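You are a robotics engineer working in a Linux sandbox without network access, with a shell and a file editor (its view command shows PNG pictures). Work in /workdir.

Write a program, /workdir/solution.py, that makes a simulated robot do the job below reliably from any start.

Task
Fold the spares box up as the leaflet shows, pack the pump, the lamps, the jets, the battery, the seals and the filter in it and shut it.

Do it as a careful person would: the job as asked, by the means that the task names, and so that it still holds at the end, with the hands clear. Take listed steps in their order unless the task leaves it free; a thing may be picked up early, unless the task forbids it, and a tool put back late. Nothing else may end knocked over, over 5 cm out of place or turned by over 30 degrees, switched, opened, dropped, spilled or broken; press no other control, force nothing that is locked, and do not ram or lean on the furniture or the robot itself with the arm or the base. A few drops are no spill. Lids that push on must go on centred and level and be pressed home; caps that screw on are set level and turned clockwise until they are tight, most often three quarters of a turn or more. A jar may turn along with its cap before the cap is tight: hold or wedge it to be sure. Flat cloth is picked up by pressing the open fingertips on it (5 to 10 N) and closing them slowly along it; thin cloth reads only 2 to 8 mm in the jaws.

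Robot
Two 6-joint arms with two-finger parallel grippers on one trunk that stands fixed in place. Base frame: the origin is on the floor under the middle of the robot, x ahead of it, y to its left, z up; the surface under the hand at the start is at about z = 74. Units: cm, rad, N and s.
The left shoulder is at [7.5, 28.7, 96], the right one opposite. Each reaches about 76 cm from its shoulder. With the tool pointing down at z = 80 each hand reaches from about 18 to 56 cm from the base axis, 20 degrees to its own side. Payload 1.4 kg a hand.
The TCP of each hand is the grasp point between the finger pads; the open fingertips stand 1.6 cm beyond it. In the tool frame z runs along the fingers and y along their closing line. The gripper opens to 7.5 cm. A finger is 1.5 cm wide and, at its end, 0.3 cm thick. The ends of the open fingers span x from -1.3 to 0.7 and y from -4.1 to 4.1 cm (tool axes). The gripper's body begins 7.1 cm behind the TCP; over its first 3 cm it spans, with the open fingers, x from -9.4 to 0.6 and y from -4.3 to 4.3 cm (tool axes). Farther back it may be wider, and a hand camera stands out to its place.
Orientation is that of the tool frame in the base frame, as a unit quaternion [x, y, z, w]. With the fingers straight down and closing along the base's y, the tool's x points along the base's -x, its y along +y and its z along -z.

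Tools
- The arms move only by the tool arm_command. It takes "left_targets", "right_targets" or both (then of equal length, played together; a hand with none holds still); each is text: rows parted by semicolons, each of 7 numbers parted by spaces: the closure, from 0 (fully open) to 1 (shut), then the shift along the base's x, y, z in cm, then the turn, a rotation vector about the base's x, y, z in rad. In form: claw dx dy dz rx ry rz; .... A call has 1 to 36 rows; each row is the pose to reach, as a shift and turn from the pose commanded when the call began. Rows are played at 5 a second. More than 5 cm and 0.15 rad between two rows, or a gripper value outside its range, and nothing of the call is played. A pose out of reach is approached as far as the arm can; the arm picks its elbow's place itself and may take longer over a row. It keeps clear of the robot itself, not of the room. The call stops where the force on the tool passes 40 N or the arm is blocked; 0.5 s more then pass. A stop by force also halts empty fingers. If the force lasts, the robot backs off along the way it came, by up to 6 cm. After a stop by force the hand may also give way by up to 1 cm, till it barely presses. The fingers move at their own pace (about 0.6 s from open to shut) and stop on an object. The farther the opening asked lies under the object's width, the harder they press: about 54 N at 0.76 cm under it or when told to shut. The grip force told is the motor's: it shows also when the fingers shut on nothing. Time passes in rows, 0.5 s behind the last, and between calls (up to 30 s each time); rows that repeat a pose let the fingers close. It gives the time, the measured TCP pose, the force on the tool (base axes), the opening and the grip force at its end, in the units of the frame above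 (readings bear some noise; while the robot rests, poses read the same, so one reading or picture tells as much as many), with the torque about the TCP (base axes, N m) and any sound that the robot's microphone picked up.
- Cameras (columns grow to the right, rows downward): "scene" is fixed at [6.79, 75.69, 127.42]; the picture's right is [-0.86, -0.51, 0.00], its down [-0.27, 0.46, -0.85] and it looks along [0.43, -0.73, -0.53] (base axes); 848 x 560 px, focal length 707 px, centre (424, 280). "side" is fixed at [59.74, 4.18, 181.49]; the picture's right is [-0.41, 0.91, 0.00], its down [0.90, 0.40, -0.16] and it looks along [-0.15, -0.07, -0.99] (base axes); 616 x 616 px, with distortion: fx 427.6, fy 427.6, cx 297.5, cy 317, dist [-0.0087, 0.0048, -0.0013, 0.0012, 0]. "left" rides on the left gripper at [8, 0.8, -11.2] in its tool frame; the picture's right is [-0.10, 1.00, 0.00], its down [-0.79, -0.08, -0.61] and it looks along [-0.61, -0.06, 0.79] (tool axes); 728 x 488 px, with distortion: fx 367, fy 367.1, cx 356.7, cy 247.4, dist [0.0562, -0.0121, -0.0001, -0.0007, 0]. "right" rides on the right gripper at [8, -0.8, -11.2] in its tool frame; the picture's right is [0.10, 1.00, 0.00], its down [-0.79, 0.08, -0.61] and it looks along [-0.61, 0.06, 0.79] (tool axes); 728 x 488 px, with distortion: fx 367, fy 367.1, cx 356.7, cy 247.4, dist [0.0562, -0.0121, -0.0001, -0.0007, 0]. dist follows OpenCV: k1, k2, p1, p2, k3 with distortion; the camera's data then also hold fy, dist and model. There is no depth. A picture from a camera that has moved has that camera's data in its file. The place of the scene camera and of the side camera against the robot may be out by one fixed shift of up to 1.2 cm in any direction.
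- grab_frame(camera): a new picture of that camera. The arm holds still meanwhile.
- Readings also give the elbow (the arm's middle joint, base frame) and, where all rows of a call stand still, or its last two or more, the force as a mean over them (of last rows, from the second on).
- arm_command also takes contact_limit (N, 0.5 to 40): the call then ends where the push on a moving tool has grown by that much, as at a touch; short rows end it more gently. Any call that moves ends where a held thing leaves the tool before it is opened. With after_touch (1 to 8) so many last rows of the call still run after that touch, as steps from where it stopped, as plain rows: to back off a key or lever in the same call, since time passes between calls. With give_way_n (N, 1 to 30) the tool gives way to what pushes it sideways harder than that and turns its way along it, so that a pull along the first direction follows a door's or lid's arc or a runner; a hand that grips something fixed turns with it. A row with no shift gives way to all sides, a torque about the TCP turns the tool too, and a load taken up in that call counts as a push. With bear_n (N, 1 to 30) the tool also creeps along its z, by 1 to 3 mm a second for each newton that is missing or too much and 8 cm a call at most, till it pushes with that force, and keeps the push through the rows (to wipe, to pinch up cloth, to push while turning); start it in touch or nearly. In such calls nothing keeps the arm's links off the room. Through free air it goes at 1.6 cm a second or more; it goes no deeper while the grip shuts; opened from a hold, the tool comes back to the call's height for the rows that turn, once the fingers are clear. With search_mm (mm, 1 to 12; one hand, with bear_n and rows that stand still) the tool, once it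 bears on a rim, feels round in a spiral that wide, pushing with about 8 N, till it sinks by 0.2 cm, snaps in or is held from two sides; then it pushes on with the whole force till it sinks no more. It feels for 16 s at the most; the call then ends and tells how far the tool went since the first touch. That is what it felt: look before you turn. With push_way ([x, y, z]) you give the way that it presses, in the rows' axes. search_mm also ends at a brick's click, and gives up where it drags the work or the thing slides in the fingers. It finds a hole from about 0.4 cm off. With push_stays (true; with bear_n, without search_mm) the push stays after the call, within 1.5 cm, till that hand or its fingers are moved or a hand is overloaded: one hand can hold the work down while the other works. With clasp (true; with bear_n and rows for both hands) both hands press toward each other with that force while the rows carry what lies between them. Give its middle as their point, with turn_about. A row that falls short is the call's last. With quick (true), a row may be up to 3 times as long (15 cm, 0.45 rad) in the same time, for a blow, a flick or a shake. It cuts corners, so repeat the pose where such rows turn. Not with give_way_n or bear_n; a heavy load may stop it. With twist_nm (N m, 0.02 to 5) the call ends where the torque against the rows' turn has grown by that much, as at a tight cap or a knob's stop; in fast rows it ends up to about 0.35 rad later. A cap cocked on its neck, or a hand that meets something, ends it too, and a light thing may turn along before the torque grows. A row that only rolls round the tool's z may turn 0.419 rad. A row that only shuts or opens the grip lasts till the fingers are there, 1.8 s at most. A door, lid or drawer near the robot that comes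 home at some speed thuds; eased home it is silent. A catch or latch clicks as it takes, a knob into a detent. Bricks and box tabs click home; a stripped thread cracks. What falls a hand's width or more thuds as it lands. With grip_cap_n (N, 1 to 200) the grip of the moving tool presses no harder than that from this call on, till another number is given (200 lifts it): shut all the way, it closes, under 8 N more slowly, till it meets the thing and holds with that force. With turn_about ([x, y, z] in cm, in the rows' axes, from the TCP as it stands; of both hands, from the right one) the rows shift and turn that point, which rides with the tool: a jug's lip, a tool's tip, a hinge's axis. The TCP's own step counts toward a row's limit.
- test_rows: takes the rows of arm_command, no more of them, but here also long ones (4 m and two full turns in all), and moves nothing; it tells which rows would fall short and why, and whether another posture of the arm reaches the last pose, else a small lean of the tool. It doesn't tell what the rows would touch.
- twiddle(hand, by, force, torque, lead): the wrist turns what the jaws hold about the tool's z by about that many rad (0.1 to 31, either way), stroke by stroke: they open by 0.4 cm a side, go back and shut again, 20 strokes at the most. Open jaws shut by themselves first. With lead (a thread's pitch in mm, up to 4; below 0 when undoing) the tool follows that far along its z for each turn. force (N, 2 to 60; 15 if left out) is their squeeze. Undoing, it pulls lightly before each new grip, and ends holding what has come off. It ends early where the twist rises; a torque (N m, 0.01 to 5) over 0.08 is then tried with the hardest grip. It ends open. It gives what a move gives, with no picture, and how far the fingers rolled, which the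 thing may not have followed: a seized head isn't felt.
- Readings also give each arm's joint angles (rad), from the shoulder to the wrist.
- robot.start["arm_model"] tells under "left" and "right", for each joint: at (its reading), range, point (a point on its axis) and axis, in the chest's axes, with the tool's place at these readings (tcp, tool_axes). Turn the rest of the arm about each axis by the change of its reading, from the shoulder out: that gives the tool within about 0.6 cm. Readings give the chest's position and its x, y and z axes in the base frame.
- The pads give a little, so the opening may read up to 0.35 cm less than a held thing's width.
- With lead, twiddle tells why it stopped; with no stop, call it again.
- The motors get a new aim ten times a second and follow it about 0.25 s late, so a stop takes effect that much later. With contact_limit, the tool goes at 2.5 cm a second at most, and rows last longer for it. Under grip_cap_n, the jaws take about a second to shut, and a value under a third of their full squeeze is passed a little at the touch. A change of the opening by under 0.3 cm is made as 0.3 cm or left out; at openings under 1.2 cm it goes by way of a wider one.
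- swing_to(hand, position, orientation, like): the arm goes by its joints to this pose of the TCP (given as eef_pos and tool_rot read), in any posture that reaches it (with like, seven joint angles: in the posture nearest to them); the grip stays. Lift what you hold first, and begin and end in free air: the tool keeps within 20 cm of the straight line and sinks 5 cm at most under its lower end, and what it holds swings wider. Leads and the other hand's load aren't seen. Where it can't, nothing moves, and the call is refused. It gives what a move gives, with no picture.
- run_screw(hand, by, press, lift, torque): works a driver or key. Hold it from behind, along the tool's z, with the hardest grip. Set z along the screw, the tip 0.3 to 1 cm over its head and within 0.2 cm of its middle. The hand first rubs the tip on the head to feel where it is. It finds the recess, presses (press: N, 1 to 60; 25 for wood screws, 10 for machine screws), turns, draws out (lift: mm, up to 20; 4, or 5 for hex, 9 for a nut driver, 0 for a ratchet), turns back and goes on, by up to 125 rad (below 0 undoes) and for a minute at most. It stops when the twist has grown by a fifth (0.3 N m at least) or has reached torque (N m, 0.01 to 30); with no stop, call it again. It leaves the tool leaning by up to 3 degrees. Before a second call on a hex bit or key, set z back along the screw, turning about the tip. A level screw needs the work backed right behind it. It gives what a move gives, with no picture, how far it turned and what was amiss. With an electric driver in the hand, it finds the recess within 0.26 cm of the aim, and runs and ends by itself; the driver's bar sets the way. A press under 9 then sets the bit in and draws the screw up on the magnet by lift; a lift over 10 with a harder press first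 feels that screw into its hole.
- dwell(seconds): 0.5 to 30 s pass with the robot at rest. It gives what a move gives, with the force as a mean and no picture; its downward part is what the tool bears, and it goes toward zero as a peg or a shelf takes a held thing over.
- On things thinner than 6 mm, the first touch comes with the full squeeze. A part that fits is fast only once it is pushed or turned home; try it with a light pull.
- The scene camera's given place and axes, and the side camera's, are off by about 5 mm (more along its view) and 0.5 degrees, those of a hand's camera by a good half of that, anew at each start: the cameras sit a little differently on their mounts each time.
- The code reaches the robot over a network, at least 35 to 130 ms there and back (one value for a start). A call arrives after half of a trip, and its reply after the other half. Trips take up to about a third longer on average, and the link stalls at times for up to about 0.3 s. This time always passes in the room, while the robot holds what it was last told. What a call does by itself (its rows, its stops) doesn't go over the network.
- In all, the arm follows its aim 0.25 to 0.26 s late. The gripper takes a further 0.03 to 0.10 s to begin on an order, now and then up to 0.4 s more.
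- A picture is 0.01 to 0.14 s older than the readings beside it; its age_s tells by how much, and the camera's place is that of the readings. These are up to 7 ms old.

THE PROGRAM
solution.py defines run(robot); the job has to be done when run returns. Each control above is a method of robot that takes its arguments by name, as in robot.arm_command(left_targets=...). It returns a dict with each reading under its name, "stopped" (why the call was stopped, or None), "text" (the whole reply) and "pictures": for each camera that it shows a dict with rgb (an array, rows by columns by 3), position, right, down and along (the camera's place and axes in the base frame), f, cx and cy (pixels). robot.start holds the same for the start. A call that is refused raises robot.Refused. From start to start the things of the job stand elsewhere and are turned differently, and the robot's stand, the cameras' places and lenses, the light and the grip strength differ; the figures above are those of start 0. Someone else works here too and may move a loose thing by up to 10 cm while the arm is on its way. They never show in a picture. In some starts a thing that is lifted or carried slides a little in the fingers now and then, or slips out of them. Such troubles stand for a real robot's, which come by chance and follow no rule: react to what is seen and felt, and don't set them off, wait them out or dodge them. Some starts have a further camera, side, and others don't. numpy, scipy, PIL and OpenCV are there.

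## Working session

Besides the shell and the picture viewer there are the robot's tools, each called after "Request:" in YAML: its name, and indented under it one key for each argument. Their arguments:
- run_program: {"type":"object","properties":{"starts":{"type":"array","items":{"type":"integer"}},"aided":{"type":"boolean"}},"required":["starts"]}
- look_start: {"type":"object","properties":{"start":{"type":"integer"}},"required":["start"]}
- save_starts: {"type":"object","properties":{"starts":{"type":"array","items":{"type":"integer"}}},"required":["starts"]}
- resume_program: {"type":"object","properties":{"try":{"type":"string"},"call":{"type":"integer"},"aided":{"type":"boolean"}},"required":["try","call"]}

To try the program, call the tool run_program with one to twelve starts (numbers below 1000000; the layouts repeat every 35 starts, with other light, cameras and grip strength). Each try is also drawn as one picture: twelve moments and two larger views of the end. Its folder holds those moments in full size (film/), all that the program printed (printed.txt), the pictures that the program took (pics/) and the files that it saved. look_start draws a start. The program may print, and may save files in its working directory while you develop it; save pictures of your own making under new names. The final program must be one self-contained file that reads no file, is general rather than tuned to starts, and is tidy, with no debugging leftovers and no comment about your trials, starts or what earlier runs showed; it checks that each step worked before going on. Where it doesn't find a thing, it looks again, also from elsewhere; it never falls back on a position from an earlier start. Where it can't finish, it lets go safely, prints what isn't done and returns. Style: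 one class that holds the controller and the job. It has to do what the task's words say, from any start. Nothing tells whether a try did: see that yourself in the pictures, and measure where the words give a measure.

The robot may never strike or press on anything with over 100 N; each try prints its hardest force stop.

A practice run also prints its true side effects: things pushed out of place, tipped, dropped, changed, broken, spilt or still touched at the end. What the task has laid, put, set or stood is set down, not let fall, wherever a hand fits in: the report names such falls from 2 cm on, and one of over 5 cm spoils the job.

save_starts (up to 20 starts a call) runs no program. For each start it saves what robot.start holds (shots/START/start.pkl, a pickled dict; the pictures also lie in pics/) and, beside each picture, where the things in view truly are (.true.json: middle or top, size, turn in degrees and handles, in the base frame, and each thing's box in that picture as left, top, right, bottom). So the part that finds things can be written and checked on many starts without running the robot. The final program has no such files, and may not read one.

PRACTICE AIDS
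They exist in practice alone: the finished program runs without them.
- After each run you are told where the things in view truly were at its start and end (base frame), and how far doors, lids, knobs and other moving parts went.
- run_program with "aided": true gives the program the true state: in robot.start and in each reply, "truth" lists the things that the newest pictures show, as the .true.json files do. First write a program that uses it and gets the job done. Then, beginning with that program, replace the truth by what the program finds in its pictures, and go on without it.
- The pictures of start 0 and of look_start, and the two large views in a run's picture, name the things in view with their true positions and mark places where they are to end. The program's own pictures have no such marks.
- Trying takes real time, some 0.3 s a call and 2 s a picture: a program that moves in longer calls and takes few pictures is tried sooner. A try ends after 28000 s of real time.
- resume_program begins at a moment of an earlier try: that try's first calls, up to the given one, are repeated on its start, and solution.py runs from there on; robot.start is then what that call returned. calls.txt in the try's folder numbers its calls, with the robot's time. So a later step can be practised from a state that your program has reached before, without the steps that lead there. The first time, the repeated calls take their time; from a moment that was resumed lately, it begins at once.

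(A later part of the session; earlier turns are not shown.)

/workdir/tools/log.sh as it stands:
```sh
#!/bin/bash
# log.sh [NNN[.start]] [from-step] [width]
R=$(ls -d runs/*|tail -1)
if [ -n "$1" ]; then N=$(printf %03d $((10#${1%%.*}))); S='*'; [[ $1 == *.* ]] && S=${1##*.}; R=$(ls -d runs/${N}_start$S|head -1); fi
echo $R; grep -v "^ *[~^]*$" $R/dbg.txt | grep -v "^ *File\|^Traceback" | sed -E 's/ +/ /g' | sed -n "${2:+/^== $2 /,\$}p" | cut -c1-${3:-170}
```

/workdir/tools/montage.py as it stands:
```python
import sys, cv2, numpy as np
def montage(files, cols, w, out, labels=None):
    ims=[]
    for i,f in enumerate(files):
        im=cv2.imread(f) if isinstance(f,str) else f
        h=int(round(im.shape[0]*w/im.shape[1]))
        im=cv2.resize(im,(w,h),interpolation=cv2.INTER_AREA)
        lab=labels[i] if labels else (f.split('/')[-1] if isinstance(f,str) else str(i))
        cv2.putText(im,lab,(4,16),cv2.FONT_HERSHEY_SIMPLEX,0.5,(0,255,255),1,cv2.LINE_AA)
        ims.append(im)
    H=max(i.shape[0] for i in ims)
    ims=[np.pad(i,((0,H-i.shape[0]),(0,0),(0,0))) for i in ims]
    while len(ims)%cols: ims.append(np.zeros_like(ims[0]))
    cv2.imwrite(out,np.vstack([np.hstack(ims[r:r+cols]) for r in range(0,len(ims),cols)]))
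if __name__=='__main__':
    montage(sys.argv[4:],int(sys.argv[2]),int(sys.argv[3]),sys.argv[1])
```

```bash
cd /workdir; python3 tools/sum.py 123; echo; tools/log.sh 123.45 0 200 | head -40; echo ----; ls runs/123_start51; cat runs/123_start51/printed.txt | tail -20; tail -20 runs/123_start51/dbg.txt; tail -5 runs/123_start51/calls.txt
```

```text
# 123_start36 | 0@0: T 22.9 -63.2 60.  m1 box 44.05 -1.48 -2.03 | 1@48: pu>T s? pu>T | 2@75: p SL p p b | 3@135: | 4@153: p p p b | 5@206: | 6@225: t R cy (k, k) | 7@287: cy | 8@314: | 9@324: p p p p b | 10@387: p [STOP] p p b cy | 11@449: p cy p L | 12@513: U | 13@527: pu | 14@547: la | 15@564: je | 16@583: ba | 17@604: se | 18@619: fi | 19@634: | 20@637: D U | 21@679:
# 123_start42 | 0@0: T 22.1 -64.4 58.4 m1 box 43.48 -2.9  -2.93 | 1@48: la>T je>T | 2@73: p SL p p p b | 3@146: | 4@165: p p [STOP] p p b b | 5@231: | 6@249: t R (k, k) | 7@295: cy | 8@321: | 9@331: p p p [STOP] p b | 10@394: p [STOP] p [STOP] p b cy | 11@454: p cy p L | 12@514: U | 13@528: pu>T pu w w w w pu w w w w pu w w w w pu w w w w pu w w w w 
    ! withdraw: the pump doesn't get into the box
 w w w w 
   <run_path>.Unfinished: the box can't be made out
# 123_start45 | 0@0: T 17.7 -58.8 64.8 m1 box 34.73 1.36 -8.5 | 1@48: 
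    ! withdraw: the left hand can't get above [22. 35. 76.]
 =>T 
   <run_path>.Unfinished: the left hand can't get above [22. 35. 76.]
# 123_start47 | 0@0: T 23.3 -71.2 53.6 m-1 box  50.24 -10.91 34.01 | 1@48: pu>T ba>T se>T | 2@82: p SL SL p [STOP] p b | 3@159: | 4@176: p p p b | 5@222: | 6@239: t R (k, k) | 7@286: | 8@309: | 9@319: p p [STOP] p b cy | 10@385: p cy p [blk] p p b | 11@455: p p L | 12@504: U | 13@519: pu | 14@533: la | 15@550: je | 16@567: ba | 17@584: se | 18@602: fi | 19@619: | 20@623: D U | 21@668:
# 123_start51 | 0@0: T 17.3 -68.4 54.4 m1 box  33.22 -18.3  -17.43
# 123_start53 | 0@0: T 26.5 -54. 68.8 m1 box 46.48 2.14 10.32 | 1@48: ba>T | 2@62: p SL p p b | 3@122: | 4@139: p p p b cy b | 5@204: | 6@221: t R (k, k) | 7@267: cy | 8@292: | 9@303: p p p p p b | 10@369: p p p b cy | 11@429: p cy p L | 12@491: U | 13@505: pu pu | 14@533: la | 15@553: je je | 16@582: ba | 17@599: se | 18@614: fi | 19@629: | 20@632: D U | 21@674:
# 123_start54 | 0@0: T 20.9 -64. 59.2 m1 box  41. -10.38 -16.63 | 1@48: s? pu>T la>T se>T fi>T | 2@107: p SL p p p p p p p p p p p 
    ! withdraw: a side doesn't stay up
 p b | 3@295: | 4@319: p [STOP] p [STOP] p p b cy b | 5@405: | 6@423: t R (k, k) [reach] | 7@470: cy [reach] [reach] [reach] [reach] | 8@516: | 9@526: p [STOP] p p p b | 10@588: p p [STOP] p [STOP] b cy b | 11@656: p cy p L | 12@722: U | 13@736: pu | 14@757: la | 15@776: je | 16@796: ba | 17@811: se se s? se | 18@860: fi | 19@874: | 20@877: D U | 21@917:
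# 123_start58 | 0@0: T 23.3 -52.8 70.8 m1 box 47.69 -0.27 -2.61 | 1@48: pu>T ba>T fi>T | 2@89: p SL p p b | 3@151: | 4@168: p [STOP] p p p b b | 5@238: | 6@255: t R (k, k) | 7@303: | 8@319: | 9@329: p p [blk] p p b | 10@386: p p p b cy | 11@447: p cy p L | 12@508: U | 13@522: pu | 14@540: la | 15@559: je | 16@578: ba | 17@593: se (thud) se | 18@621: fi | 19@635: | 20@638: D U | 21@678:
# 123_start60 | 0@0: T 23.3 -53.6 69.2 m1 box 41.8 -1.22 -1.33 | 1@48: | 2@48: p SL p p [STOP] b | 3@108: | 4@127: p p p p b cy | 5@203: | 6@222: t R (k, k) | 7@266: | 8@283: | 9@293: p p p b | 10@342: p p p b cy | 11@402: p cy p L | 12@463: U | 13@477: pu | 14@495: la | 15@514: je | 16@533: ba | 17@549: se>T se | 18@583: fi | 19@603: | 20@607: D U | 21@650:
# 123_start65 | 0@0: T 21.7 -63.6 60.  m1 box  40.51 -13.14 2.9 | 1@48: la>T je>T fi>T fi>T | 2@102: p SL p p p b | 3@177: | 4@194: p p p b cy b | 5@265: | 6@282: t R (k, k) | 7@330: | 8@347: | 9@357: p p p b | 10@411: p p p b cy b | 11@477: p cy p L | 12@534: U | 13@548: pu | 14@563: la | 15@580: je | 16@598: ba | 17@617: se | 18@631: fi | 19@649: | 20@652: D U | 21@691:
# 123_start67 | 0@0: T 32.5 -71.6 70.  m1 box 48.54 15.07 35.49 | 1@48: la>T ba>T | 2@77: p SL SL SL SL SL p [STOP] p b b | 3@212: | 4@231: p cy p p b cy b | 5@307: | 6@325: t cy R (k, k) | 7@379: | 8@395: | 9@405: p p p p p p p p p p p p 
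    ! withdraw: a wing doesn't stay up
 p p p p p p p p p p b | 10@682: p cy p p b cy b b | 11@774: p cy p p L | 12@848: U | 13@862: pu | 14@877: la | 15@891: je>T je | 16@929: ba | 17@948: se | 18@964: fi>T fi | 19@995: | 20@1001: D U | 21@1040:
# 123_start68 | 0@0: T 22.5 -68.8 54.  m-1 box  44.46 -10.23 10.69 | 1@48: je>T ba>T se>T fi>T | 2@95: p SL [STOP] p p p b SL | 3@181: | 4@197: p p p b | 5@248: | 6@265: t R (k, k) | 7@313: cy | 8@338: | 9@348: p p [STOP] p b cy | 10@406: p cy p p b | 11@467: p p L | 12@519: U | 13@533: pu | 14@547: la | 15@565: je | 16@579: ba | 17@595: se | 18@610: fi | 19@627: | 20@631: D U | 21@673:

runs/123_start45
== 0 finding the blank and the cartons call 0 t 0
 calib 20 res [5.7 4.7 3.6 2.8 2. 2.9 4.7 1.9 2.6 2.1 2.7 4.7 3. 3.5 3.6 3.8 3.1 3. 2.6 3.9] lens [-0.23 -0.09 0.07] [ 0.26 -0.03 -0.03]
 table [ 17.7 -58.8 64.8] mirror 1 box [34.73 1.36] -8.5
 48 see pump(64.6,42.6) m0.10 e(-0.2,0.5,1) lamps(21.5,36.5) m0.14 e(-0.3,0.5,-1) jets(48.8,42.8) m0.09 e(0.2,1.6,8) battery(47.4,-22.8) m0.09 e(-0.3,0.7,-0) seals(22.8,-26.5) m0.09 e(0.2,-0.1,-2) fil
== 1 making room on the table call 48 t 57
 ! withdraw: the left hand can't get above [22. 35. 76.]
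 49 look r (34.8,1.4,-8) sh 1.00,0.92/391 dr 0.2,0.1,-0.0 err -0.1,0.1,0.7 
 self.move_carton(next((name for name in names if self.plan_move(name)), names[0]))
 plan = self.close_in(name, leeway)
 p = super().close_in(name, into_box)
 self.travel(hand, self.above(hand, before["pose"] @ plan["grip"], 8), 0)
 raise Unfinished(f"the {hand} hand can't get above {np.round(target[:3, 3])}")
<run_path>.Unfinished: the left hand can't get above [22. 35. 76.]
----
calls.txt
ck_0.pkl
dbg.txt
film
film.png
pics
printed.txt
solution.py
== 0 finding the blank and the cartons call 0 t 0
  calib 22 res [1.6 2.1 2.9 2.7 2.4 1.9 2.  2.2 3.5 2.6 0.7 2.3 4.2 1.9 1.4 1.1 2.8 1.8 2.3 2.3 0.9 2.3] lens [-0.04  0.25  0.12] [ 0.02  0.03 -0.34]
  table [ 17.3 -68.4  54.4] mirror 1 box [ 33.22 -18.3 ] -17.43
44 43.2 s grab_frame
45 44.8 s arm_command
46 44.9 s grab_frame
47 47.1 s arm_command
48 47.2 s grab_frame
```

```bash
cd /workdir; cat src/d_things.py src/f_pack.py
```

```text
    # ---------------------------------------------------------------- the table and the cartons in pictures

    def laid_flat(self, view, grid):
        """The logarithm of a picture's colours at the points of a grid, and which of them it shows."""
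        pixels = project(view, grid).astype(np.float32)
        seen = (cv2.remap(view["clear"], pixels, None, cv2.INTER_LINEAR) > 0.99) & (apply(inverse(view["pose"]), grid)[..., 2] > 1)
        return np.log(cv2.remap(view["rgb"], pixels, None, cv2.INTER_LINEAR) + 6), seen

    def find_table(self, views):
        """The table's front edge and its two ends: the first straight lines on the way out from the blank."""
        xs, ys = np.arange(14, 60, 0.4), np.arange(-72, 72, 0.4)
        steps = [[], []]
        for view in views:
            colour, seen = self.laid_flat(view, table_grid(xs, ys, TABLE))
            seen &= cv2.dilate((colour[..., 0] - colour[..., 2] > 0.2).astype(np.uint8), np.ones((5, 5))) == 0
            for axis in (0, 1):
                step = np.linalg.norm(np.roll(colour, 1, axis) - np.roll(colour, -1, axis), axis=2)
                step = cv2.dilate(step, np.ones((3, 1) if axis == 0 else (1, 3)))
                steps[axis].append(np.where(np.roll(seen, 2, axis) & np.roll(seen, -2, axis), step > 0.13, np.nan))

        def first(places, marks):
            count = np.isfinite(marks).sum(0)
            ends = np.flatnonzero((count < 15) | (np.nansum(marks, 0) > 0.55 * count))
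            return places[ends[0] if len(ends) else -1]

        near = xs < self.box[0, 3] + 5
        front = first(xs[near][::-1], np.hstack(steps[0]).T[np.tile(abs(ys) < 50, len(views))][:, near][:, ::-1])
        marks = np.vstack([step[xs > front + 2] for step in steps[1]])
        blank = self.obstacles()[:, 1]
        right, left = ys < min(-35, blank.min() - 3), ys > max(35, blank.max() + 3)
        return front - 0.7, first(ys[right][::-1], marks[:, right][:, ::-1]), first(ys[left], marks[:, left])

    def patches(self, view, name):
        """The patches of a carton's colour over the table: their points, and which of these border on something hidden."""
        if "grid" not in view:
            front, right, left = self.table
            ys = np.arange(min(right, left - TABLE_LENGTH) - 1, max(left, right + TABLE_LENGTH) + 1, 0.16)
            view["grid"] = table_grid(np.arange(front, 86, 0.16), ys, TABLE + 1.5)
            colour, view["seen"] = self.laid_flat(view, view["grid"])
            chroma, level = colour[..., ::2] - colour[..., 1:2], colour.mean(2)
            grey = view["seen"] & (np.linalg.norm(chroma, axis=2) < 0.2)
            grey &= abs(level - np.percentile(level[grey], 35)) < 0.3 if grey.sum() > 100 else True
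            white, usual = (np.median(chroma[grey], 0), np.median(level[grey])) if grey.sum() > 100 else (0, level.mean())
            weight, total = (cv2.blur(cv2.blur((grey * x).astype(np.float32), (75, 75)), (75, 75)) for x in (1, level - usual))
            view["chroma"], view["level"] = chroma - white, level - usual - total / (weight + 0.02)
            near = view["seen"] & (np.linalg.norm(view["grid"] - self.box[:3, 3], axis=2) < 30) & bool(self.locked)
            view["seen"][near] = ~self.covered(panel_frames(self.box, self.folds), view["pose"][:3, 3], view["grid"][near], 0.3)[0]
        hue, strength = CARTONS[name][1], np.linalg.norm(view["chroma"], axis=2)
        if hue is None:
            # On the table it is told by its brightness; in the shade of the box it is the only grey thing.
            boxed = (abs(apply(inverse(self.box), view["grid"])[..., :2]) < (9.3, 7.6)).all(2) & bool(self.locked)
            mask = (strength < 0.17) & (view["level"] > np.where(boxed, -0.4, 0.36))
        else:
            mask = (view["chroma"] @ unit(hue) > 0.972 * strength) & (strength > 0.38 * np.linalg.norm(hue) - 0.06)
        mask = (mask & view["seen"]).astype(np.uint8)
        lettering = cv2.morphologyEx(mask, cv2.MORPH_CLOSE, np.ones((9, 9))) & (strength < 0.25)
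        mask = cv2.morphologyEx(mask | lettering, cv2.MORPH_CLOSE, np.ones((5, 5)))
        count, labels, stats, _ = cv2.connectedComponentsWithStats(cv2.morphologyEx(mask, cv2.MORPH_OPEN, np.ones((4, 4))))
        cut = cv2.dilate((~view["seen"]).astype(np.uint8), np.ones((7, 7))) > 0
        return [(view["grid"][labels == k], cut[labels == k]) for k in range(1, count) if 3.5 < stats[k, 4] * 0.16 ** 2 < 70]

    def fit_carton(self, view, name, points, cut, size):
        """The pose of a carton of this size whose outline fits a patch, and the misfit."""
        eye, corners = view["pose"][:3, 3], block(size)
        angles = np.arange(32) * np.pi / 16
        ways = np.array([np.cos(angles), np.sin(angles), 0 * angles])
        whole = ~cut[(points @ ways).argmax(0)]
        reach = (points @ ways).max(0) + 0.05

        def placed(x):
            frame = pose((*x[:2], TABLE), rot("z", x[2]))
            return shifted(frame, (0, 0, CARD * self.in_box(frame)))

        def misses(x):
            rays = apply(placed(x), corners) - eye
            extent = (eye + rays * (points[0, 2] - eye[2]) / rays[:, 2:]) @ ways
            top, outer = extent[1::2].max(0), extent.max(0)
            likely = top if CARTONS[name][1] is None else outer
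            miss = reach - np.clip(reach, top, outer) + 0.25 * (reach - likely)
            return np.where(whole, miss, np.maximum(miss, 0))

        fits = [least_squares(misses, np.r_[points.mean(0)[:2], yaw], loss="soft_l1", f_scale=0.15, x_scale=(1, 1, 25), max_nfev=15)
                for yaw in (0, 45, 90, 135)]
        best = min(fits, key=lambda fit: fit.cost)
        return placed(best.x), np.sqrt(np.mean(best.fun ** 2)) + 0.5 * (1 - whole.mean())

    def spot(self, view, name):
        """A carton as one view shows it, lying flat or on its edge, or None."""
        length, width, height = CARTONS[name][0]
        found = []
        for points, cut in self.patches(view, name):
            for size, odd in (((length, width, height), 0.0), ((length, height, width), 0.15)):
                frame, misfit = self.fit_carton(view, name, points, cut, size)
                found.append({"pose": frame, "size": size, "misfit": misfit + odd})
                if misfit < 0.2 or misfit > 1.5:
                    break
        best = min(found, key=lambda carton: carton["misfit"], default=None)
        return best if best and best["misfit"] < 0.7 else None

    def in_box(self, frame):
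        x, y, _ = apply(inverse(self.box), frame[:3, 3])
        return bool(self.locked and abs(x) < 10 and abs(y) < 7.6)

    def note_cartons(self, views, names=CARTONS):
        """Take over where these views show the cartons; tells which were seen."""
        seen = set()
        for name in names:
            found = [(carton["misfit"] + np.linalg.norm(gap(view["pose"], carton["pose"])[:3]) / 300, carton)
                     for view in views for carton in [self.spot(view, name)] if carton]
            if found:
                doubt, carton = min(found, key=lambda entry: entry[0])
                if doubt < 0.65:
                    self.cartons[name] = carton
                    seen.add(name)
        return seen

    def look_inside(self, names):
        """Look down into the box from two places; tells which of these cartons were seen."""
        self.park("left")
        seen = set()
        for x in (-1, 5):
            if len(seen) < len(names):
                self.travel("right", self.box @ pose((x, -1, 13), rot("y", -8) @ DOWN), 0)
                seen |= self.note_cartons(self.look("right")[:1], [name for name in names if name not in seen])
        return seen

    def search(self, name):
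        """Look for a carton in the box, then with the fixed cameras, then with each hand's from several places."""
        if self.locked and self.look_inside([name]):
            return
        for hand in HANDS:
            self.park(hand)
        if self.note_cartons([self.view(camera) for camera in (*self.fixed, *HANDS)], [name]):
            return
        last = self.cartons[name]["pose"][1, 3] if name in self.cartons else 0
        for hand in HANDS if last > 0 else HANDS[::-1]:
            way = 1 if hand == "left" else -1
            for x, y, turn, lean in ((36, 46, 0, 0), (54, 44, 0, 25), (54, 20, -10, 30), (36, 16, -30, 0), (40, 34, -80, 0)):
                self.travel(hand, pose((x, way * y, TABLE + 22), rot("z", way * turn) @ rot("y", -lean) @ DOWN), 0)
                if self.note_cartons([self.view(hand)], [name]):
                    return self.park(hand)
            self.park(hand)
        raise Unfinished(f"the {name} isn't to be seen")

    # ---------------------------------------------------------------- moving the cartons

    def grips(self, size, rough):
        """Ways to take a carton, in its own frame, the easiest first: (tool pose, span between the fingers)."""
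        options = []
        for lean in (0, 10, 20, 30, 39, 46, 51, 55, 57, -12, -22, -32, -42):
            height = np.interp(abs(lean), (10, 46, 57), (0.6, 0.9, 1.35))
            awkward = rough and not -20 < lean < 35
            for turn in (0, 180, 90, 270):
                deep, wide = size[:2] if turn % 180 == 0 else size[1::-1]
                for skew in (0, 12, -12, 25, -25, 38, -38) if awkward else (0,):
                    span = wide * np.cos(np.radians(skew)) + min(deep, 4) * abs(np.sin(np.radians(skew)))
                    for back in (0, deep / 5, deep / 2.7) if awkward else (0,):
                        frame = rot("z", turn + skew)
                        grip = pose(frame @ (-back, 0, height), frame @ rot("y", -lean) @ DOWN, TIP)
                        if span < 6.1:
                            options.append((0.03 * abs(lean) + 0.05 * abs(skew) + back + 0.7 * (turn % 180 > 0), grip, span))
        return [option[1:] for option in sorted(options, key=lambda option: option[0])]

    def is_free(self, name, place, margin):
        """Whether a carton at this pose keeps a margin from the others."""
        points = apply(place, block(self.cartons[name]["size"], 0.8))
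        return not any((abs(apply(inverse(other["pose"]), points)[:, :2]) < np.array(other["size"][:2]) / 2 + margin).all(1).any()
                       for key, other in self.cartons.items() if key != name)

    def box_places(self, leeway, name, hand):
        """Poses for a carton in the box, its own place first: the left hand fills the back row, the right the front."""
        lane, turn = CARTONS[name][2:]
        half = block(self.cartons[name]["size"])[-1, :2][::-1 if turn else 1]
        low, high = (-7.4, -5.5) + half, (7.4, 6.6) - half
        own = np.array([lane, (high if hand == "left" else low)[1], CARD])
        spots = cuboid(np.linspace(low[0], high[0], 9), np.linspace(low[1], high[1], 5), (CARD,))
        spots = sorted([*spots, *(own + cuboid((0, -0.4, 0.4), (0, -0.4, 0.4), (0,)))], key=lambda spot: np.linalg.norm(spot - own))
        places = [self.box @ pose(spot, rot("z", turn)) for spot in spots if np.linalg.norm(spot - own) < leeway]
        places = [place for place in places if self.is_free(name, place, 0.3)][:8]
        return lambda grip: [place @ pose(rotation=rot("z", flip)) for place in places for flip in (0, 180)]

    def table_places(self, name, hand):
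        """Poses for a carton on the table, aside from the work and handy for its arm."""
        front, right, left = self.table
        spots = cuboid(np.arange(max(front + 6, 27), 62, 2), np.arange(right + 5, left - 4.9, 1.5), (TABLE,))
        spots = spots[~self.in_the_way(spots, 4.0) & ((abs(spots[:, 1]) > 32) | (spots[:, 0] < 44))]
        for key, other in self.cartons.items():
            spots = spots[(np.linalg.norm(spots - other["pose"][:3, 3], axis=1) > 7.5) | (key == name)]
        reach = np.linalg.norm((spots - self.chain[hand]["points"][0])[:, :2], axis=1)
        cost = np.maximum(reach - 42, 0) + 0.25 * np.linalg.norm(spots - self.cartons[name]["pose"][:3, 3], axis=1)
        spots = spots[np.argsort(cost)][reach[np.argsort(cost)] < 56][:60:3]
        return lambda grip: [pose(spot, rot("z", self.bearing(hand, spot) + turn + 180 - heading(grip)))
                             for turn in (0, 40, -40) for spot in spots]

    def in_the_way(self, points, margin):
        """Which points lie where the blank and the hands beside it will be."""
        if self.locked:
            return within(_symmetric([(13, -14.0), (13, 26.0)]), apply(inverse(self.box), points), margin)
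        room = _symmetric([(11, -25.0), (19, -17.0), (19, 29.0), (11, 37.5)])
        stands = [self.station(work) for work in ("far side", "near side")][::self.mirror]
        way = [blend(self.box, stands[0], share) for share in np.linspace(0, 1, 6)]
        return np.any([within(room, apply(inverse(frame), points), margin) for frame in way + stands], 0)

    def plan_move(self, name, leeway=None):
        """A hand, a grip and a goal for a carton, or None: on the table, or within leeway of its own place in the box."""
        carton, points = self.cartons[name], self.obstacles(name)
        points = points[points[:, 2] > TABLE + 0.45]
        distances = {hand: np.linalg.norm((carton["pose"][:3, 3] - self.chain[hand]["points"][0])[:2]) for hand in HANDS}
        for hand in sorted(HANDS, key=distances.get):
            places = self.box_places(leeway, name, hand) if leeway else self.table_places(name, hand)
            for grip, span in self.grips(carton["size"], not leeway) if distances[hand] < 75 else ():
                pick = carton["pose"] @ grip
                if np.linalg.norm((apply(pick, (0, 0, -22)) - self.chain[hand]["points"][0])[:2]) > 58 or not self.reaches(hand, pick, -0.6):
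                    continue
                opening = next((w for w in np.minimum(span + np.array([3, 2, 1.2]), OPENING) if clearance(pick, w, points) > 0.3), None)
                for goal in places(grip) if opening else ():
                    if clearance(goal @ grip, span + 0.8, points) > 0.15 and self.reaches(hand, goal @ grip, -0.6):
                        return {"hand": hand, "grip": grip, "span": span, "opening": opening, "goal": goal}
        return None

    def close_in(self, name, leeway):
        """Go over a carton and look at it until it lies as the plan takes it to."""
        for _ in range(6):
            plan = (leeway and self.plan_move(name, leeway)) or self.plan_move(name)
            if plan is None:
                raise Unfinished(f"there is no way to take the {name}")
            hand, before = plan["hand"], self.cartons[name]
            self.park(OTHER[hand])
            self.travel(hand, self.above(hand, before["pose"] @ plan["grip"], 8), 0)
            self.take_stock(hand)
            if not self.note_cartons([self.view(hand)], [name]):
                self.search(name)
                continue
            carton = self.cartons[name]
            turn = wrap(heading(carton["pose"]) - heading(before["pose"]), 180)
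            carton["pose"] = pose(carton["pose"][:3, 3], rot("z", heading(before["pose"]) + turn))
            if (abs(turn) < 10 and np.linalg.norm(gap(carton["pose"], before["pose"])[:3]) < 1.5 and carton["size"] == before["size"]
                    and self.reaches(hand, carton["pose"] @ plan["grip"], -0.6)):
                return plan
        raise Unfinished(f"the {name} can't be made out")

    def move_carton(self, name, leeway=None):
        """Carry a carton into the box, or else to a handy place on the table, and see where it lies then."""
        plan = self.close_in(name, leeway)
        hand, grip, goal = plan["hand"], plan["grip"], plan["goal"]
        pick = self.cartons[name]["pose"] @ grip
        self.move(hand, 1 - plan["opening"] / OPENING, self.above(hand, pick, 5), self.above(hand, pick, 2.2), step=2)
        self.lower(hand, pick, 2.2)
        self.move(hand, 1, grip_cap_n=30)
        carton = self.cartons.pop(name)
        try:
            if self.carry_carton(hand, goal @ grip):
                carton["pose"] = goal
        except Unfinished:
            self.carry_carton(hand, pick)
        self.cartons[name] = carton
        self.move(hand, 1 - (max(self.width(hand), 1.5) + 1.0) / OPENING)
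        self.move(hand, self.above(hand, self.aim(hand), max(2, TABLE + 10 - apply(self.aim(hand), TIP)[2])))
        self.move(hand, 0)
        if not self.note_cartons([self.view(hand)], [name]):
            self.search(name)

    def carry_carton(self, hand, put):
        """Set what a hand holds down at put; tells whether it stayed in the fingers."""
        def holds():
            return self.width(hand) > 1.0

        boxed = self.in_box(put)
        hover = self.above(hand, put, 8.5 if boxed else 3)
        for _ in range(3):
            if not holds() or not self.travel(hand, hover, 1, lowest=5):
                break
        if holds() and boxed:
            before = self.box
            self.look(hand)
            put = self.box @ inverse(before) @ put
            self.move(hand, self.above(hand, put, 8.5), self.above(hand, put, 2.6), step=2)
        if not holds():
            return False
        self.lower(hand, shifted(put, (0, 0, -0.3)), 2.9)
        return holds()

    def clear_table(self):
        """Set aside the cartons that lie where the folding will go on."""
        for name in CARTONS:
            if name not in self.cartons:
                self.search(name)
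        for _ in range(14):
            names = [name for name, carton in self.cartons.items()
                     if self.in_the_way(apply(carton["pose"], block(carton["size"])), 0.0).any()]
            if not names:
                return
            self.move_carton(next((name for name in names if self.plan_move(name)), names[0]))
        raise Unfinished("the cartons stay in the way")

    def stowed(self, name):
        """Whether a carton lies in the box where neither the lid's flap nor its wings come down."""
        carton = self.cartons[name]
        x, y, _ = apply(inverse(self.box) @ carton["pose"], block(carton["size"])).T
        return self.in_box(carton["pose"]) and abs(x).max() < 9.0 and y.min() > -6.55

    def pack(self, name):
        for leeway in (1.3, 1.3, 3, 20, 20, 20):
            self.move_carton(name, leeway)
            if self.in_box(self.cartons[name]["pose"]) and (self.stowed(name) or leeway > 3 or not self.plan_move(name, 3)):
                return
        raise Unfinished(f"the {name} doesn't get into the box")

    def check_packing(self):
        """Look into the box and pack again what has left it or lies in the lid's way."""
        for attempt in range(4):
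            for name in set(CARTONS) - self.look_inside(list(CARTONS)):
                try:
                    self.search(name)
                except Unfinished as trouble:
                    print(f"Going on although {trouble}: it was last seen in the box.")
            amiss = [name for name, carton in self.cartons.items() if not self.in_box(carton["pose"])
                     or (attempt == 0 and not self.stowed(name) and self.plan_move(name, 3))]
            if not amiss:
                return
            for name in amiss:
                self.pack(name)
        raise Unfinished("the cartons don't stay in the box")
```

```bash
cd /workdir; tools/log.sh 123.42 11 220 | head -70; cat runs/123_start51/printed.txt | head
```

```text
runs/123_start42
== 11 the lid's flap call 454 t 797
 454 t=797 pry left flap lid
 454 t=797 carry
 456 look r (42.8,0.7,21) sh 0.97,0.85/236 dr 0.2,-0.2,-0.1 err -0.8,-0.9,-0.3 top=90(86) flap=3 
 462 look r (39.2,-0.3,-5) sh 0.98,0.95/241 dr 0.1,-0.4,-0.0 err -0.9,-0.9,-0.6 top=90(85) inner=90(94) flap=-0 
 466 look l (39.3,-0.3,-5) sh 0.92,0.88/216 dr -0.1,-0.3,0.2 err -0.8,-0.9,-0.7 top=90(85) flap=0(0) W-=96(88) 
 476 look l (39.2,-0.1,-5) sh 0.97,0.90/217 dr 0.0,-0.2,0.1 err -0.9,-0.9,-1.0 top=90(85) flap=20(23) 
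 478 t=836 pry left flap lid
 486 look l (39.2,-0.0,-5) sh 0.96,0.88/176 dr 0.0,-0.3,0.2 err -0.9,-1.0,-0.9 top=90(85) flap=40(40) 
 488 t=856 lift_lid
 490 look r (39.2,0.0,-5) sh 0.97,0.82/209 dr 0.1,-0.3,-0.1 err -0.9,-1.0,-0.9 top=90(85) inner=90(94) flap=42 
 496 look l (39.3,-0.1,-5) sh 0.95,0.84/129 dr 0.0,-0.1,0.2 err -0.8,-1.0,-0.8 top=90(85) inner=90(96) flap=39(40) 
 512 look l (39.2,-0.1,-4) sh 0.91,0.81/172 dr -0.1,-0.3,0.1 err -0.8,-0.9,-0.4 top=90(85) inner=90(95) back=23 lid=0 
== 12 the back wall call 514 t 900
 514 t=900 push_back_up
 515 look l (39.2,-0.1,-4) sh 0.72,0.73/206 dr 0.1,0.0,-0.1 err -0.8,-0.9,-0.4 top=90(85) inner=90(95) back=23 lid=1 
 526 look r (39.1,-0.0,-5) sh 0.85,0.73/209 dr 0.1,-0.4,0.1 err -0.9,-0.8,-0.7 top=90(85) inner=90(95) back=42 lid=-1 
== 13 packing the pump call 528 t 928
 531 see pump(70.4,33.3) m0.05 e(0.9,-1.2,1)
 533 see pump(70.5,33.0) m0.03 e(1.0,-1.5,0)
 plan pump left lean 39 span 5.0 open 7.5 goal [48.1 32.1] 
 543 see pump(47.2,32.2) m0.32 e(-0.1,-1.0,1)
 545 see pump(47.5,32.6) m0.11 e(0.2,-0.6,-1)
 plan pump left lean 0 span 3.6 open 6.6 goal [34.55 4.78] in
 weak fit 0.1 24
 weak fit 0.08 24
 weak fit 0.09 29
 weak fit 0.15 62
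 574 see pump(47.7,32.6) m0.12 e(-0.1,-0.5,-1)
 576 see pump(47.8,32.7) m0.14 e(-0.0,-0.4,-1)
 plan pump left lean 0 span 3.6 open 6.6 goal [34.55 4.78] in
 weak fit 0.11 25
 weak fit 0.07 23
 weak fit 0.09 30
 weak fit 0.15 61
 604 see pump(47.9,32.5) m0.10 e(-0.1,-0.5,-1)
 606 see pump(48.0,32.5) m0.11 e(0.0,-0.5,-2)
 plan pump left lean 0 span 3.6 open 6.6 goal [34.55 4.78] in
 weak fit 0.1 23
 weak fit 0.09 28
 weak fit 0.08 26
 weak fit 0.16 65
 635 see pump(48.2,32.6) m0.07 e(0.0,-0.6,-0)
 637 see pump(48.2,32.7) m0.13 e(0.0,-0.5,-0)
 plan pump left lean 0 span 3.6 open 6.6 goal [34.55 4.78] in
 weak fit 0.12 29
 weak fit 0.08 24
 weak fit 0.09 30
 weak fit 0.15 62
 666 see pump(48.4,32.6) m0.07 e(-0.0,-0.6,-0)
 669 see pump(48.4,32.8) m0.13 e(-0.0,-0.4,-0)
 plan pump left lean 0 span 3.6 open 6.6 goal [34.55 4.78] in
 weak fit 0.12 29
 weak fit 0.08 24
 weak fit 0.09 30
 weak fit 0.13 53
 697 see pump(48.6,32.8) m0.11 e(0.0,-0.5,-1)
 ! withdraw: the pump doesn't get into the box
 weak fit 0.16 47
 weak fit 0.18 66
 weak fit 0.19 64
 weak fit 0.17 67
 s.exp()
 s.attempt(step)
 self.look("right")
 views = super().look(hand, held)
 raise Unfinished("the box can't be made out")
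<run_path>.Unfinished: the box can't be made out
```

View /workdir/runs/123_start42/film.png

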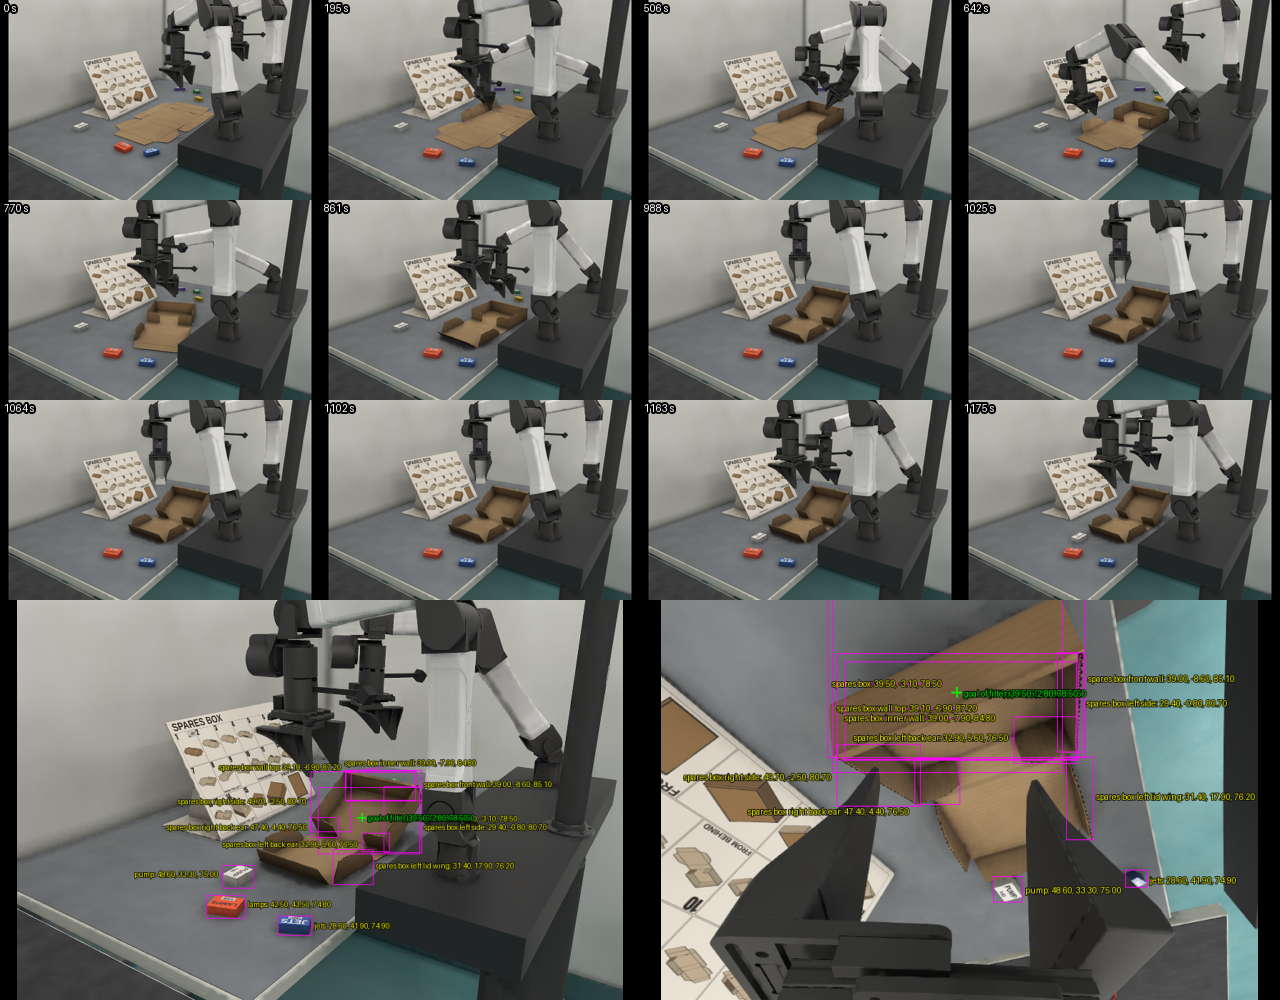

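```bash
cd /workdir; sed -n 520,560p runs/123_start42/calls.txt; ls runs/123_start42/pics | tail -45 | head -20; ls runs/123_start42/film; cat tools/ov.py | head -30
```

```text
520 911.0 s arm_command
521 911.9 s arm_command
522 917.5 s dwell
523 920.8 s arm_command
524 923.2 s arm_command
525 925.7 s arm_command
526 928.3 s arm_command
527 928.5 s grab_frame
528 928.6 s grab_frame
529 932.5 s arm_command
530 938.0 s arm_command
531 938.1 s grab_frame
532 940.0 s arm_command
533 940.1 s grab_frame
534 941.7 s arm_command
535 942.8 s arm_command
536 944.8 s arm_command
537 951.3 s arm_command
538 952.1 s arm_command
539 953.4 s arm_command
540 954.4 s arm_command
541 955.6 s arm_command
542 956.9 s arm_command
543 957.0 s grab_frame
544 962.9 s arm_command
545 963.1 s grab_frame
546 964.7 s arm_command
547 965.5 s arm_command
548 966.5 s arm_command
549 969.0 s arm_command
550 974.9 s arm_command
551 975.0 s grab_frame
552 975.1 s grab_frame
553 977.7 s dwell
554 977.9 s grab_frame
555 978.0 s grab_frame
556 978.2 s grab_frame
557 980.8 s arm_command
558 982.5 s dwell
559 982.6 s grab_frame
560 982.7 s grab_frame
707_left.png
708_scene.json
708_scene.png
710_left.json
710_left.png
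711_scene.json
711_scene.png
712_side.json
712_side.png
715_left.json
715_left.png
716_scene.json
716_scene.png
717_side.json
717_side.png
720_left.json
720_left.png
721_scene.json
721_scene.png
722_side.json
00_0s.png
01_195s.png
02_506s.png
03_642s.png
04_770s.png
05_861s.png
06_988s.png
07_1025s.png
08_1064s.png
09_1102s.png
10_1163s.png
11_1175s.png
"""ov.py RUN:CALL ... : replay looks, overlay hand + scene views -> tmp/m.png"""
import sys;sys.path.insert(0,'/workdir/tools')
from rep import *
from montage import montage
ims=[];lab=[]
for a in sys.argv[1:]:
    run,n=a.split(':');s,h=shot(run,int(n));kind,hand,*unsure=h['call']
    s.drift[hand]=np.eye(4)
    views=[s.view(c) for c in (hand,'scene')];s.working=tuple(unsure);f=s.track(views,h.get('held',()))
    print(a,unsure,round(f['first share'],2),round(f['share'],2),f['hits'],{k:(round(v),h.get('true',{}).get(k)) for k,v in f['folds'].items() if k in unsure or k in('back','lid','flap')})
    ims+=[overlay(s,views[0],f['box'],f['folds']),overlay(s,views[1],f['box'],f['folds'])[150:480,250:745]];lab+=[a,'']
montage(ims,4 if len(ims)>4 else 2,480 if len(ims)>4 else 728,'/workdir/tmp/m.png',lab)
```

```bash
cd /workdir; cat src/b_arm.py
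```

```text
class SparesBoxJob:
    """The controller of both arms, their cameras, and the job."""

    def __init__(self, robot):
        self.robot = robot
        self.reading = robot.start
        self.fixed = [name for name in ("scene", "side") if name in robot.start["pictures"]]
        self.mirror = 1
        self.model_arms()
        self.command = {hand: self.chain[hand]["tool"] for hand in HANDS}
        self.closure = {hand: 1 - self.width(hand) / OPENING for hand in HANDS}
        self.push = {hand: np.zeros(6) for hand in HANDS}
        self.arm_error = {hand: np.zeros(9) for hand in HANDS}
        self.lens_error = {name: np.eye(4) for name in (*HANDS, *self.fixed)}
        self.drift = {hand: np.eye(4) for hand in HANDS}
        self.box = np.eye(4)
        self.folds = dict.fromkeys(CREASES, 0.0)
        self.working = self.locked = ()
        self.watcher = None
        self.table = None
        self.cartons = {}
        self.clicks = 0

    # ---------------------------------------------------------------- the robot, and its mirror image

    def mirrored(self, frame):
        flip = np.diag([1, self.mirror, 1, 1.0])
        return flip @ frame @ flip

    def limb(self, name):
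        """The robot's own name for a hand or a camera."""
        return name if self.mirror > 0 else OTHER.get(name, name)

    def swap_sides(self):
        """Go on in the mirror image of the room, in which the lid lies to the left."""
        self.mirror = -1
        self.model_arms()
        self.command = {hand: self.mirrored(self.command[self.limb(hand)]) for hand in HANDS}
        self.closure = {hand: self.closure[self.limb(hand)] for hand in HANDS}
        self.box = self.mirrored(self.box) @ pose(rotation=rot("z", 180))

    def model_arms(self):
        start, flip = self.robot.start, np.array([1, self.mirror, 1])
        chest = pose(start["chest position"], rotation_of(start["chest axes"]))
        self.chain, self.mount = {}, {}
        for hand in HANDS:
            model = start["arm_model"][self.limb(hand)]
            axes = np.array(model["axis"])[JOINTS] @ chest[:3, :3].T * flip * self.mirror
            self.chain[hand] = {
                "at": np.array(model["at"])[JOINTS],
                "range": np.array(model["range"])[JOINTS],
                "points": apply(chest, np.array(model["point"])[JOINTS]) * flip,
                "axes": axes / np.linalg.norm(axes, axis=1)[:, None],
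                "tool": self.mirrored(chest @ pose(model["tcp"], rotation_of(model["tool_axes"]))),
                "sense": 1 if self.limb(hand) == "right" else -1,
            }
            self.mount[hand] = inverse(self.chain[hand]["tool"]) @ self.camera_pose(start["pictures"][self.limb(hand)])

    def joints(self, hand):
        return np.array(self.reading[self.limb(hand) + "_joint angles"])[JOINTS]

    def width(self, hand):
        return self.reading[self.limb(hand) + "_width"]

    def take(self, reading):
        self.reading = reading
        self.clicks += reading["text"].count("click")

    def rest(self, seconds):
        self.take(self.robot.dwell(seconds=seconds))

    # ---------------------------------------------------------------- kinematics

    def forward(self, hand, joints):
        """The tool's pose, and a point and the axis of each joint."""
        chain, frame, points, axes = self.chain[hand], np.eye(4), [], []
        for point, axis, angle in zip(chain["points"], chain["axes"], joints - chain["at"]):
            points.append(apply(frame, point))
            axes.append(frame[:3, :3] @ axis)
            frame = frame @ pose(point, spin(axis * angle), point)
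        return frame @ chain["tool"], np.array(points), np.array(axes)

    def solve(self, hand, target, joints, error=0.0, limits=None):
        """Joint angles that come nearest to a pose, and by how much they miss it."""
        weights, (low, high) = np.array([1, 1, 1, 20, 20, 20.0]), limits or self.chain[hand]["range"].T
        for _ in range(40):
            tool, points, axes = self.forward(hand, joints + error)
            miss = gap(target, tool) * weights
            if np.linalg.norm(miss) < 2e-3:
                break
            slope = np.vstack([np.cross(axes, tool[:3, 3] - points).T, axes.T]) * weights[:, None]
            for _ in range(3):
                step = np.linalg.solve(slope.T @ slope + 0.5 * np.eye(6), slope.T @ miss)
                barred = ((joints <= low) & (step < 0)) | ((joints >= high) & (step > 0))
                if not barred.any():
                    break
                slope *= ~barred
            before = joints
            joints = np.clip(joints + step / max(1.0, abs(step).max() / 0.3), low, high)
            if abs(joints - before).max() < 1e-4:
                break
        return joints, np.linalg.norm(miss)

    def joint_error(self, hand, joints, error=None):
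        """How far the links stand from the motors' readings: a fixed offset and a sag under their weight."""
        error = self.arm_error[hand] if error is None else error
        tool, points, axes = self.forward(hand, joints)
        masses = np.array([points[2], points[3], apply(tool, (-4, 0, -12))])
        result = error[:6].copy()
        for k in (1, 2, 3):
            result[k] += error[5 + k] * np.cross(masses[k - 1:] - points[k], (0, 0, -0.01)).sum(0) @ axes[k]
        return result

    def real(self, hand, joints=None):
        """Where the tool truly is at these readings."""
        joints = self.joints(hand) if joints is None else joints
        return self.drift[hand] @ self.forward(hand, joints + self.joint_error(hand, joints))[0]

    def aim(self, hand):
        """Where the tool would truly be if it kept to its command."""
        joints = commanded = self.solve(hand, self.command[hand], self.joints(hand))[0]
        for _ in range(4):
            joints = commanded - self.lean(hand, joints, self.push[hand])
        return self.real(hand, joints)

    def lean(self, hand, joints, force):
        """How far the joints give way under a force that the fingertips exert."""
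        tool, points, axes = self.forward(hand, joints)
        return ((np.cross(apply(tool, TIP) - points, force[:3]) + force[3:]) * axes).sum(1) / STIFFNESS

    def bearable(self, hand, joints, force):
        """As much of a force as the arm can exert before it trails its command so far that it counts as blocked."""
        trail = gap(self.forward(hand, joints + self.lean(hand, joints, force))[0], self.forward(hand, joints)[0])
        return force / max(1.0, np.linalg.norm(trail[:3]) / 9.0)

    def motor_angles(self, hand, target, joints, spare=0.01):
        """Readings that bring the tool truly nearest to target, with spare left to each joint's ends, and their miss."""
        low, high = self.chain[hand]["range"].T
        limits = np.maximum(low + spare, (-9, -9, 0.36 + 3 * spare, -9, -9, -9)), high - spare
        for _ in range(2):
            joints, miss = self.solve(hand, inverse(self.drift[hand]) @ target, joints, self.joint_error(hand, joints), limits)
            if miss > 6:
                break
        return joints, miss

    def posture(self, hand, target, spare=0.01):
        return self.motor_angles(hand, target, np.array([0.3 * self.chain[hand]["sense"], 0.7, 1.4, 0.8, 1.57, 0.0]), spare)

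    def reaches(self, hand, target, room=0.6):
        """Whether the arm can take up a pose, clear of the chest and with so much room under the lumps that stand for the gripper."""
        body = apply(target, BODY)
        if ((body[:, 0] < 17.8) & (abs(body[:, 1]) < 42) & (body[:, 2] > 81) & (body[:, 2] < 94)).any():
            return False
        return apply(target, HOUSING)[:, 2].min() > TABLE + room and self.posture(hand, target, 0.045)[1] < 0.05

    def bearing(self, hand, point):
        """The direction in which an arm reaches out to a point."""
        x, y = (np.asarray(point) - self.chain[hand]["points"][0])[:2]
        return np.degrees(np.arctan2(y, x))

    def above(self, hand, target, rise):
        """The pose so much higher, leaning, turned or drawn in as far as the arm's reach asks."""
        tip = apply(target, TIP) + (0, 0, rise)
        outward = rot("z", self.bearing(hand, tip))[:, 0]
        for turn in (0, 8, -8):
            for lean in (0, 4, 8, 12, 17, 23, 30, 40, -8, -16):
                for back in (0, 0.2 * rise):
                    rotation = spin(np.radians(lean) * np.cross(outward, (0, 0, 1))) @ rot("z", turn) @ target[:3, :3]
                    if self.reaches(hand, pose(tip - back * outward, rotation, TIP)):
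                        return pose(tip - back * outward, rotation, TIP)
        raise Unfinished(f"the {hand} hand can't get above {np.round(target[:3, 3])}")

    # ---------------------------------------------------------------- motion

    def rows(self, hand, path, step, elbow_pace=np.inf):
        """Commands and closures along a path of true poses.

        A number in the path sets the closure. A pose may be paired with a force that the fingertips
        are to exert there: the soft joints are then aimed that much beyond it. In one row the elbow
        turns by no more than elbow_pace times its bend: a nearly straight arm sways when it is hurried."""
        here, closure, push = self.aim(hand), self.closure[hand], self.push[hand]
        joints = self.solve(hand, self.command[hand], self.joints(hand))[0]
        joints = joints - self.lean(hand, joints, push)
        rows, command = [], self.command[hand]
        for entry in path:
            if np.isscalar(entry):
                closure = entry
                continue
            target, force = (entry[0], np.r_[entry[1], 0, 0, 0][:6]) if isinstance(entry, tuple) else (entry, np.zeros(6))
            change = np.linalg.norm((force - push) / (1, 1, 1, 24, 24, 24))
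            way = self.way(hand, here, joints, target, step, change)
            elbow = np.maximum([angles[2] for angles in (joints, *way)], 0.4)
            for k, joints in enumerate(way, 1):
                exerted = self.bearable(hand, joints, push + k / len(way) * (force - push))
                last, command = command, self.forward(hand, joints + self.lean(hand, joints, exerted))[0]
                lengths = np.linalg.norm(gap(command, last).reshape(2, 3), axis=1) / (4.9, 0.148)
                count = 1 + int(max(*lengths, abs(np.log(elbow[k] / elbow[k - 1])) / elbow_pace))
                rows += [(blend(last, command, part / count), closure, exerted) for part in range(1, count + 1)]
            here, push = target, force
        if not rows or np.isscalar(path[-1]):
            rows += [(command, closure, push)] * 2
        return rows

    def way(self, hand, here, joints, target, step, change):
        """Joint angles row by row: along the straight line where the arm can follow it, else by the joints."""
        def shares(shift, turn):
            count = int(np.ceil(max(1, (shift + 0.25 * change) / step, turn / min(0.125, 0.06 * step) + change / 4)))
            return np.arange(1, count + 1) / count

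        straight = [joints]
        for share in shares(*np.linalg.norm(gap(target, here).reshape(2, 3), axis=1)):
            step_angles, miss = self.motor_angles(hand, blend(here, target, share), straight[-1])
            straight.append(step_angles)
            if miss > 1.0:
                break
        else:
            return straight[1:]
        goal, miss = self.posture(hand, target)
        if miss > 4.0:
            raise Unfinished(f"the {hand} hand can't reach {np.round(target[:3, 3])}")
        poses = [self.forward(hand, joints + share * (goal - joints))[0] for share in np.linspace(0, 1, 11)]
        pace = 10 * np.max([np.linalg.norm(gap(a, b).reshape(2, 3), axis=1) for a, b in zip(poses, poses[1:])], 0)
        return [joints + share * (goal - joints) for share in shares(*pace)]

    def play(self, rows, **options):
        """Play rows of one hand or both; tells whether they were stopped."""
        length = max(map(len, rows.values()))
        rows = {hand: part + part[-1:] * (length - len(part)) for hand, part in rows.items()}
        for first in range(0, length, 36):
            texts = {}
            for hand, part in rows.items():
                start = self.mirrored(self.command[hand])
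                texts[self.limb(hand) + "_targets"] = ";".join(
                    " ".join(f"{value:.4f}" for value in (np.clip(closure, 0, 1), *gap(self.mirrored(target), start)))
                    for target, closure, _ in part[first:first + 36])
            self.take(self.robot.arm_command(**texts, **options))
            self.watcher = None
            for hand, part in rows.items():
                self.command[hand], self.closure[hand], self.push[hand] = part[first:first + 36][-1]
            for hand in HANDS:
                if self.reading["stopped"] or self.limb(hand) + " hand out of reach" in self.reading["text"]:
                    self.command[hand], self.push[hand] = self.forward(hand, self.joints(hand))[0], np.zeros(6)
            if self.reading["stopped"]:
                return True
        return False

    def take_stock(self, hand):
        """In free air the tool comes to rest at its command, unless a stop has changed that unnoticed."""
        def astray():
            return np.linalg.norm(gap(self.command[hand], self.forward(hand, self.joints(hand))[0]) * (1, 1, 1, 15, 15, 15))

        if astray() > 0.6:
            self.rest(1)
        if astray() > 0.9:
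            self.command[hand] = self.forward(hand, self.joints(hand))[0]

    def move(self, hand, *path, step=3.5, **options):
        return self.play({hand: self.rows(hand, path, step, 0.11)}, **options)

    def move_both(self, paths, step=3.5, **options):
        return self.play({hand: self.rows(hand, path, step) for hand, path in paths.items()}, **options)

    def obstacles(self, but=None):
        """Points on the box and on the cartons."""
        points = [apply(frame, FACES[name]) for name, frame in panel_frames(self.box, self.folds).items()]
        return np.vstack(points + [apply(carton["pose"], block(carton["size"], 0.8))
                                   for name, carton in self.cartons.items() if name != but])

    def travel(self, hand, target, closure, *then, lowest=8.0):
        """Go to target over the top of everything on the way; fingers that are to open let go first."""
        if self.closure[hand] == 1 > closure:
            self.release(hand, self.aim(hand))
        here = self.aim(hand)
        if np.linalg.norm(gap(here, target) * (1, 1, 0, 6, 6, 6)) < 3:
            return self.move(hand, closure, target, *then)
        start, end, points = apply(here, TIP), apply(target, TIP), self.obstacles()
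        way = (end - start)[:2]
        share = np.clip((points - start)[:, :2] @ way / (way @ way + 1e-6), 0, 1)
        near = np.linalg.norm((points - start)[:, :2] - share[:, None] * way, axis=1) < 13
        level = max(TABLE + lowest, points[near, 2].max(initial=0) + 3.0)
        out, over = ([self.above(hand, place, level - tip[2])] * 2 if tip[2] < level - 0.5 else []
                     for place, tip in ((here, start), (target, end)))
        unload = [here] if self.push[hand].any() else []
        return self.move(hand, *unload, *out, closure, *over, target, *then)

    def home(self, hand):
        return pose((30, 30 if hand == "left" else -30, TABLE + 26), DOWN)

    def park(self, hand):
        if np.linalg.norm(gap(self.aim(hand), self.home(hand))[:3]) > 3:
            self.travel(hand, self.home(hand), 0, lowest=12)
            self.take_stock(hand)

    def settle(self, hand, target, tolerance=0.15, axes=(1, 1, 1)):
        """Make up for the joints' friction until the fingertips are at target."""
        for _ in range(3):
            miss = (apply(target, TIP) - apply(self.real(hand), TIP)) * axes
            if np.linalg.norm(miss) < tolerance or np.linalg.norm(miss) > 1.5:
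                break
            self.move(hand, shifted(self.aim(hand), miss))

    def lower(self, hand, target, height):
        """Come to rest right over target, then go straight down to it."""
        over = self.above(hand, target, height)
        self.settle(hand, over, axes=(1, 1, 0))
        return self.move(hand, shifted(target, gap(self.aim(hand), over)[:3] * (1, 1, 0)), step=1.2)
```

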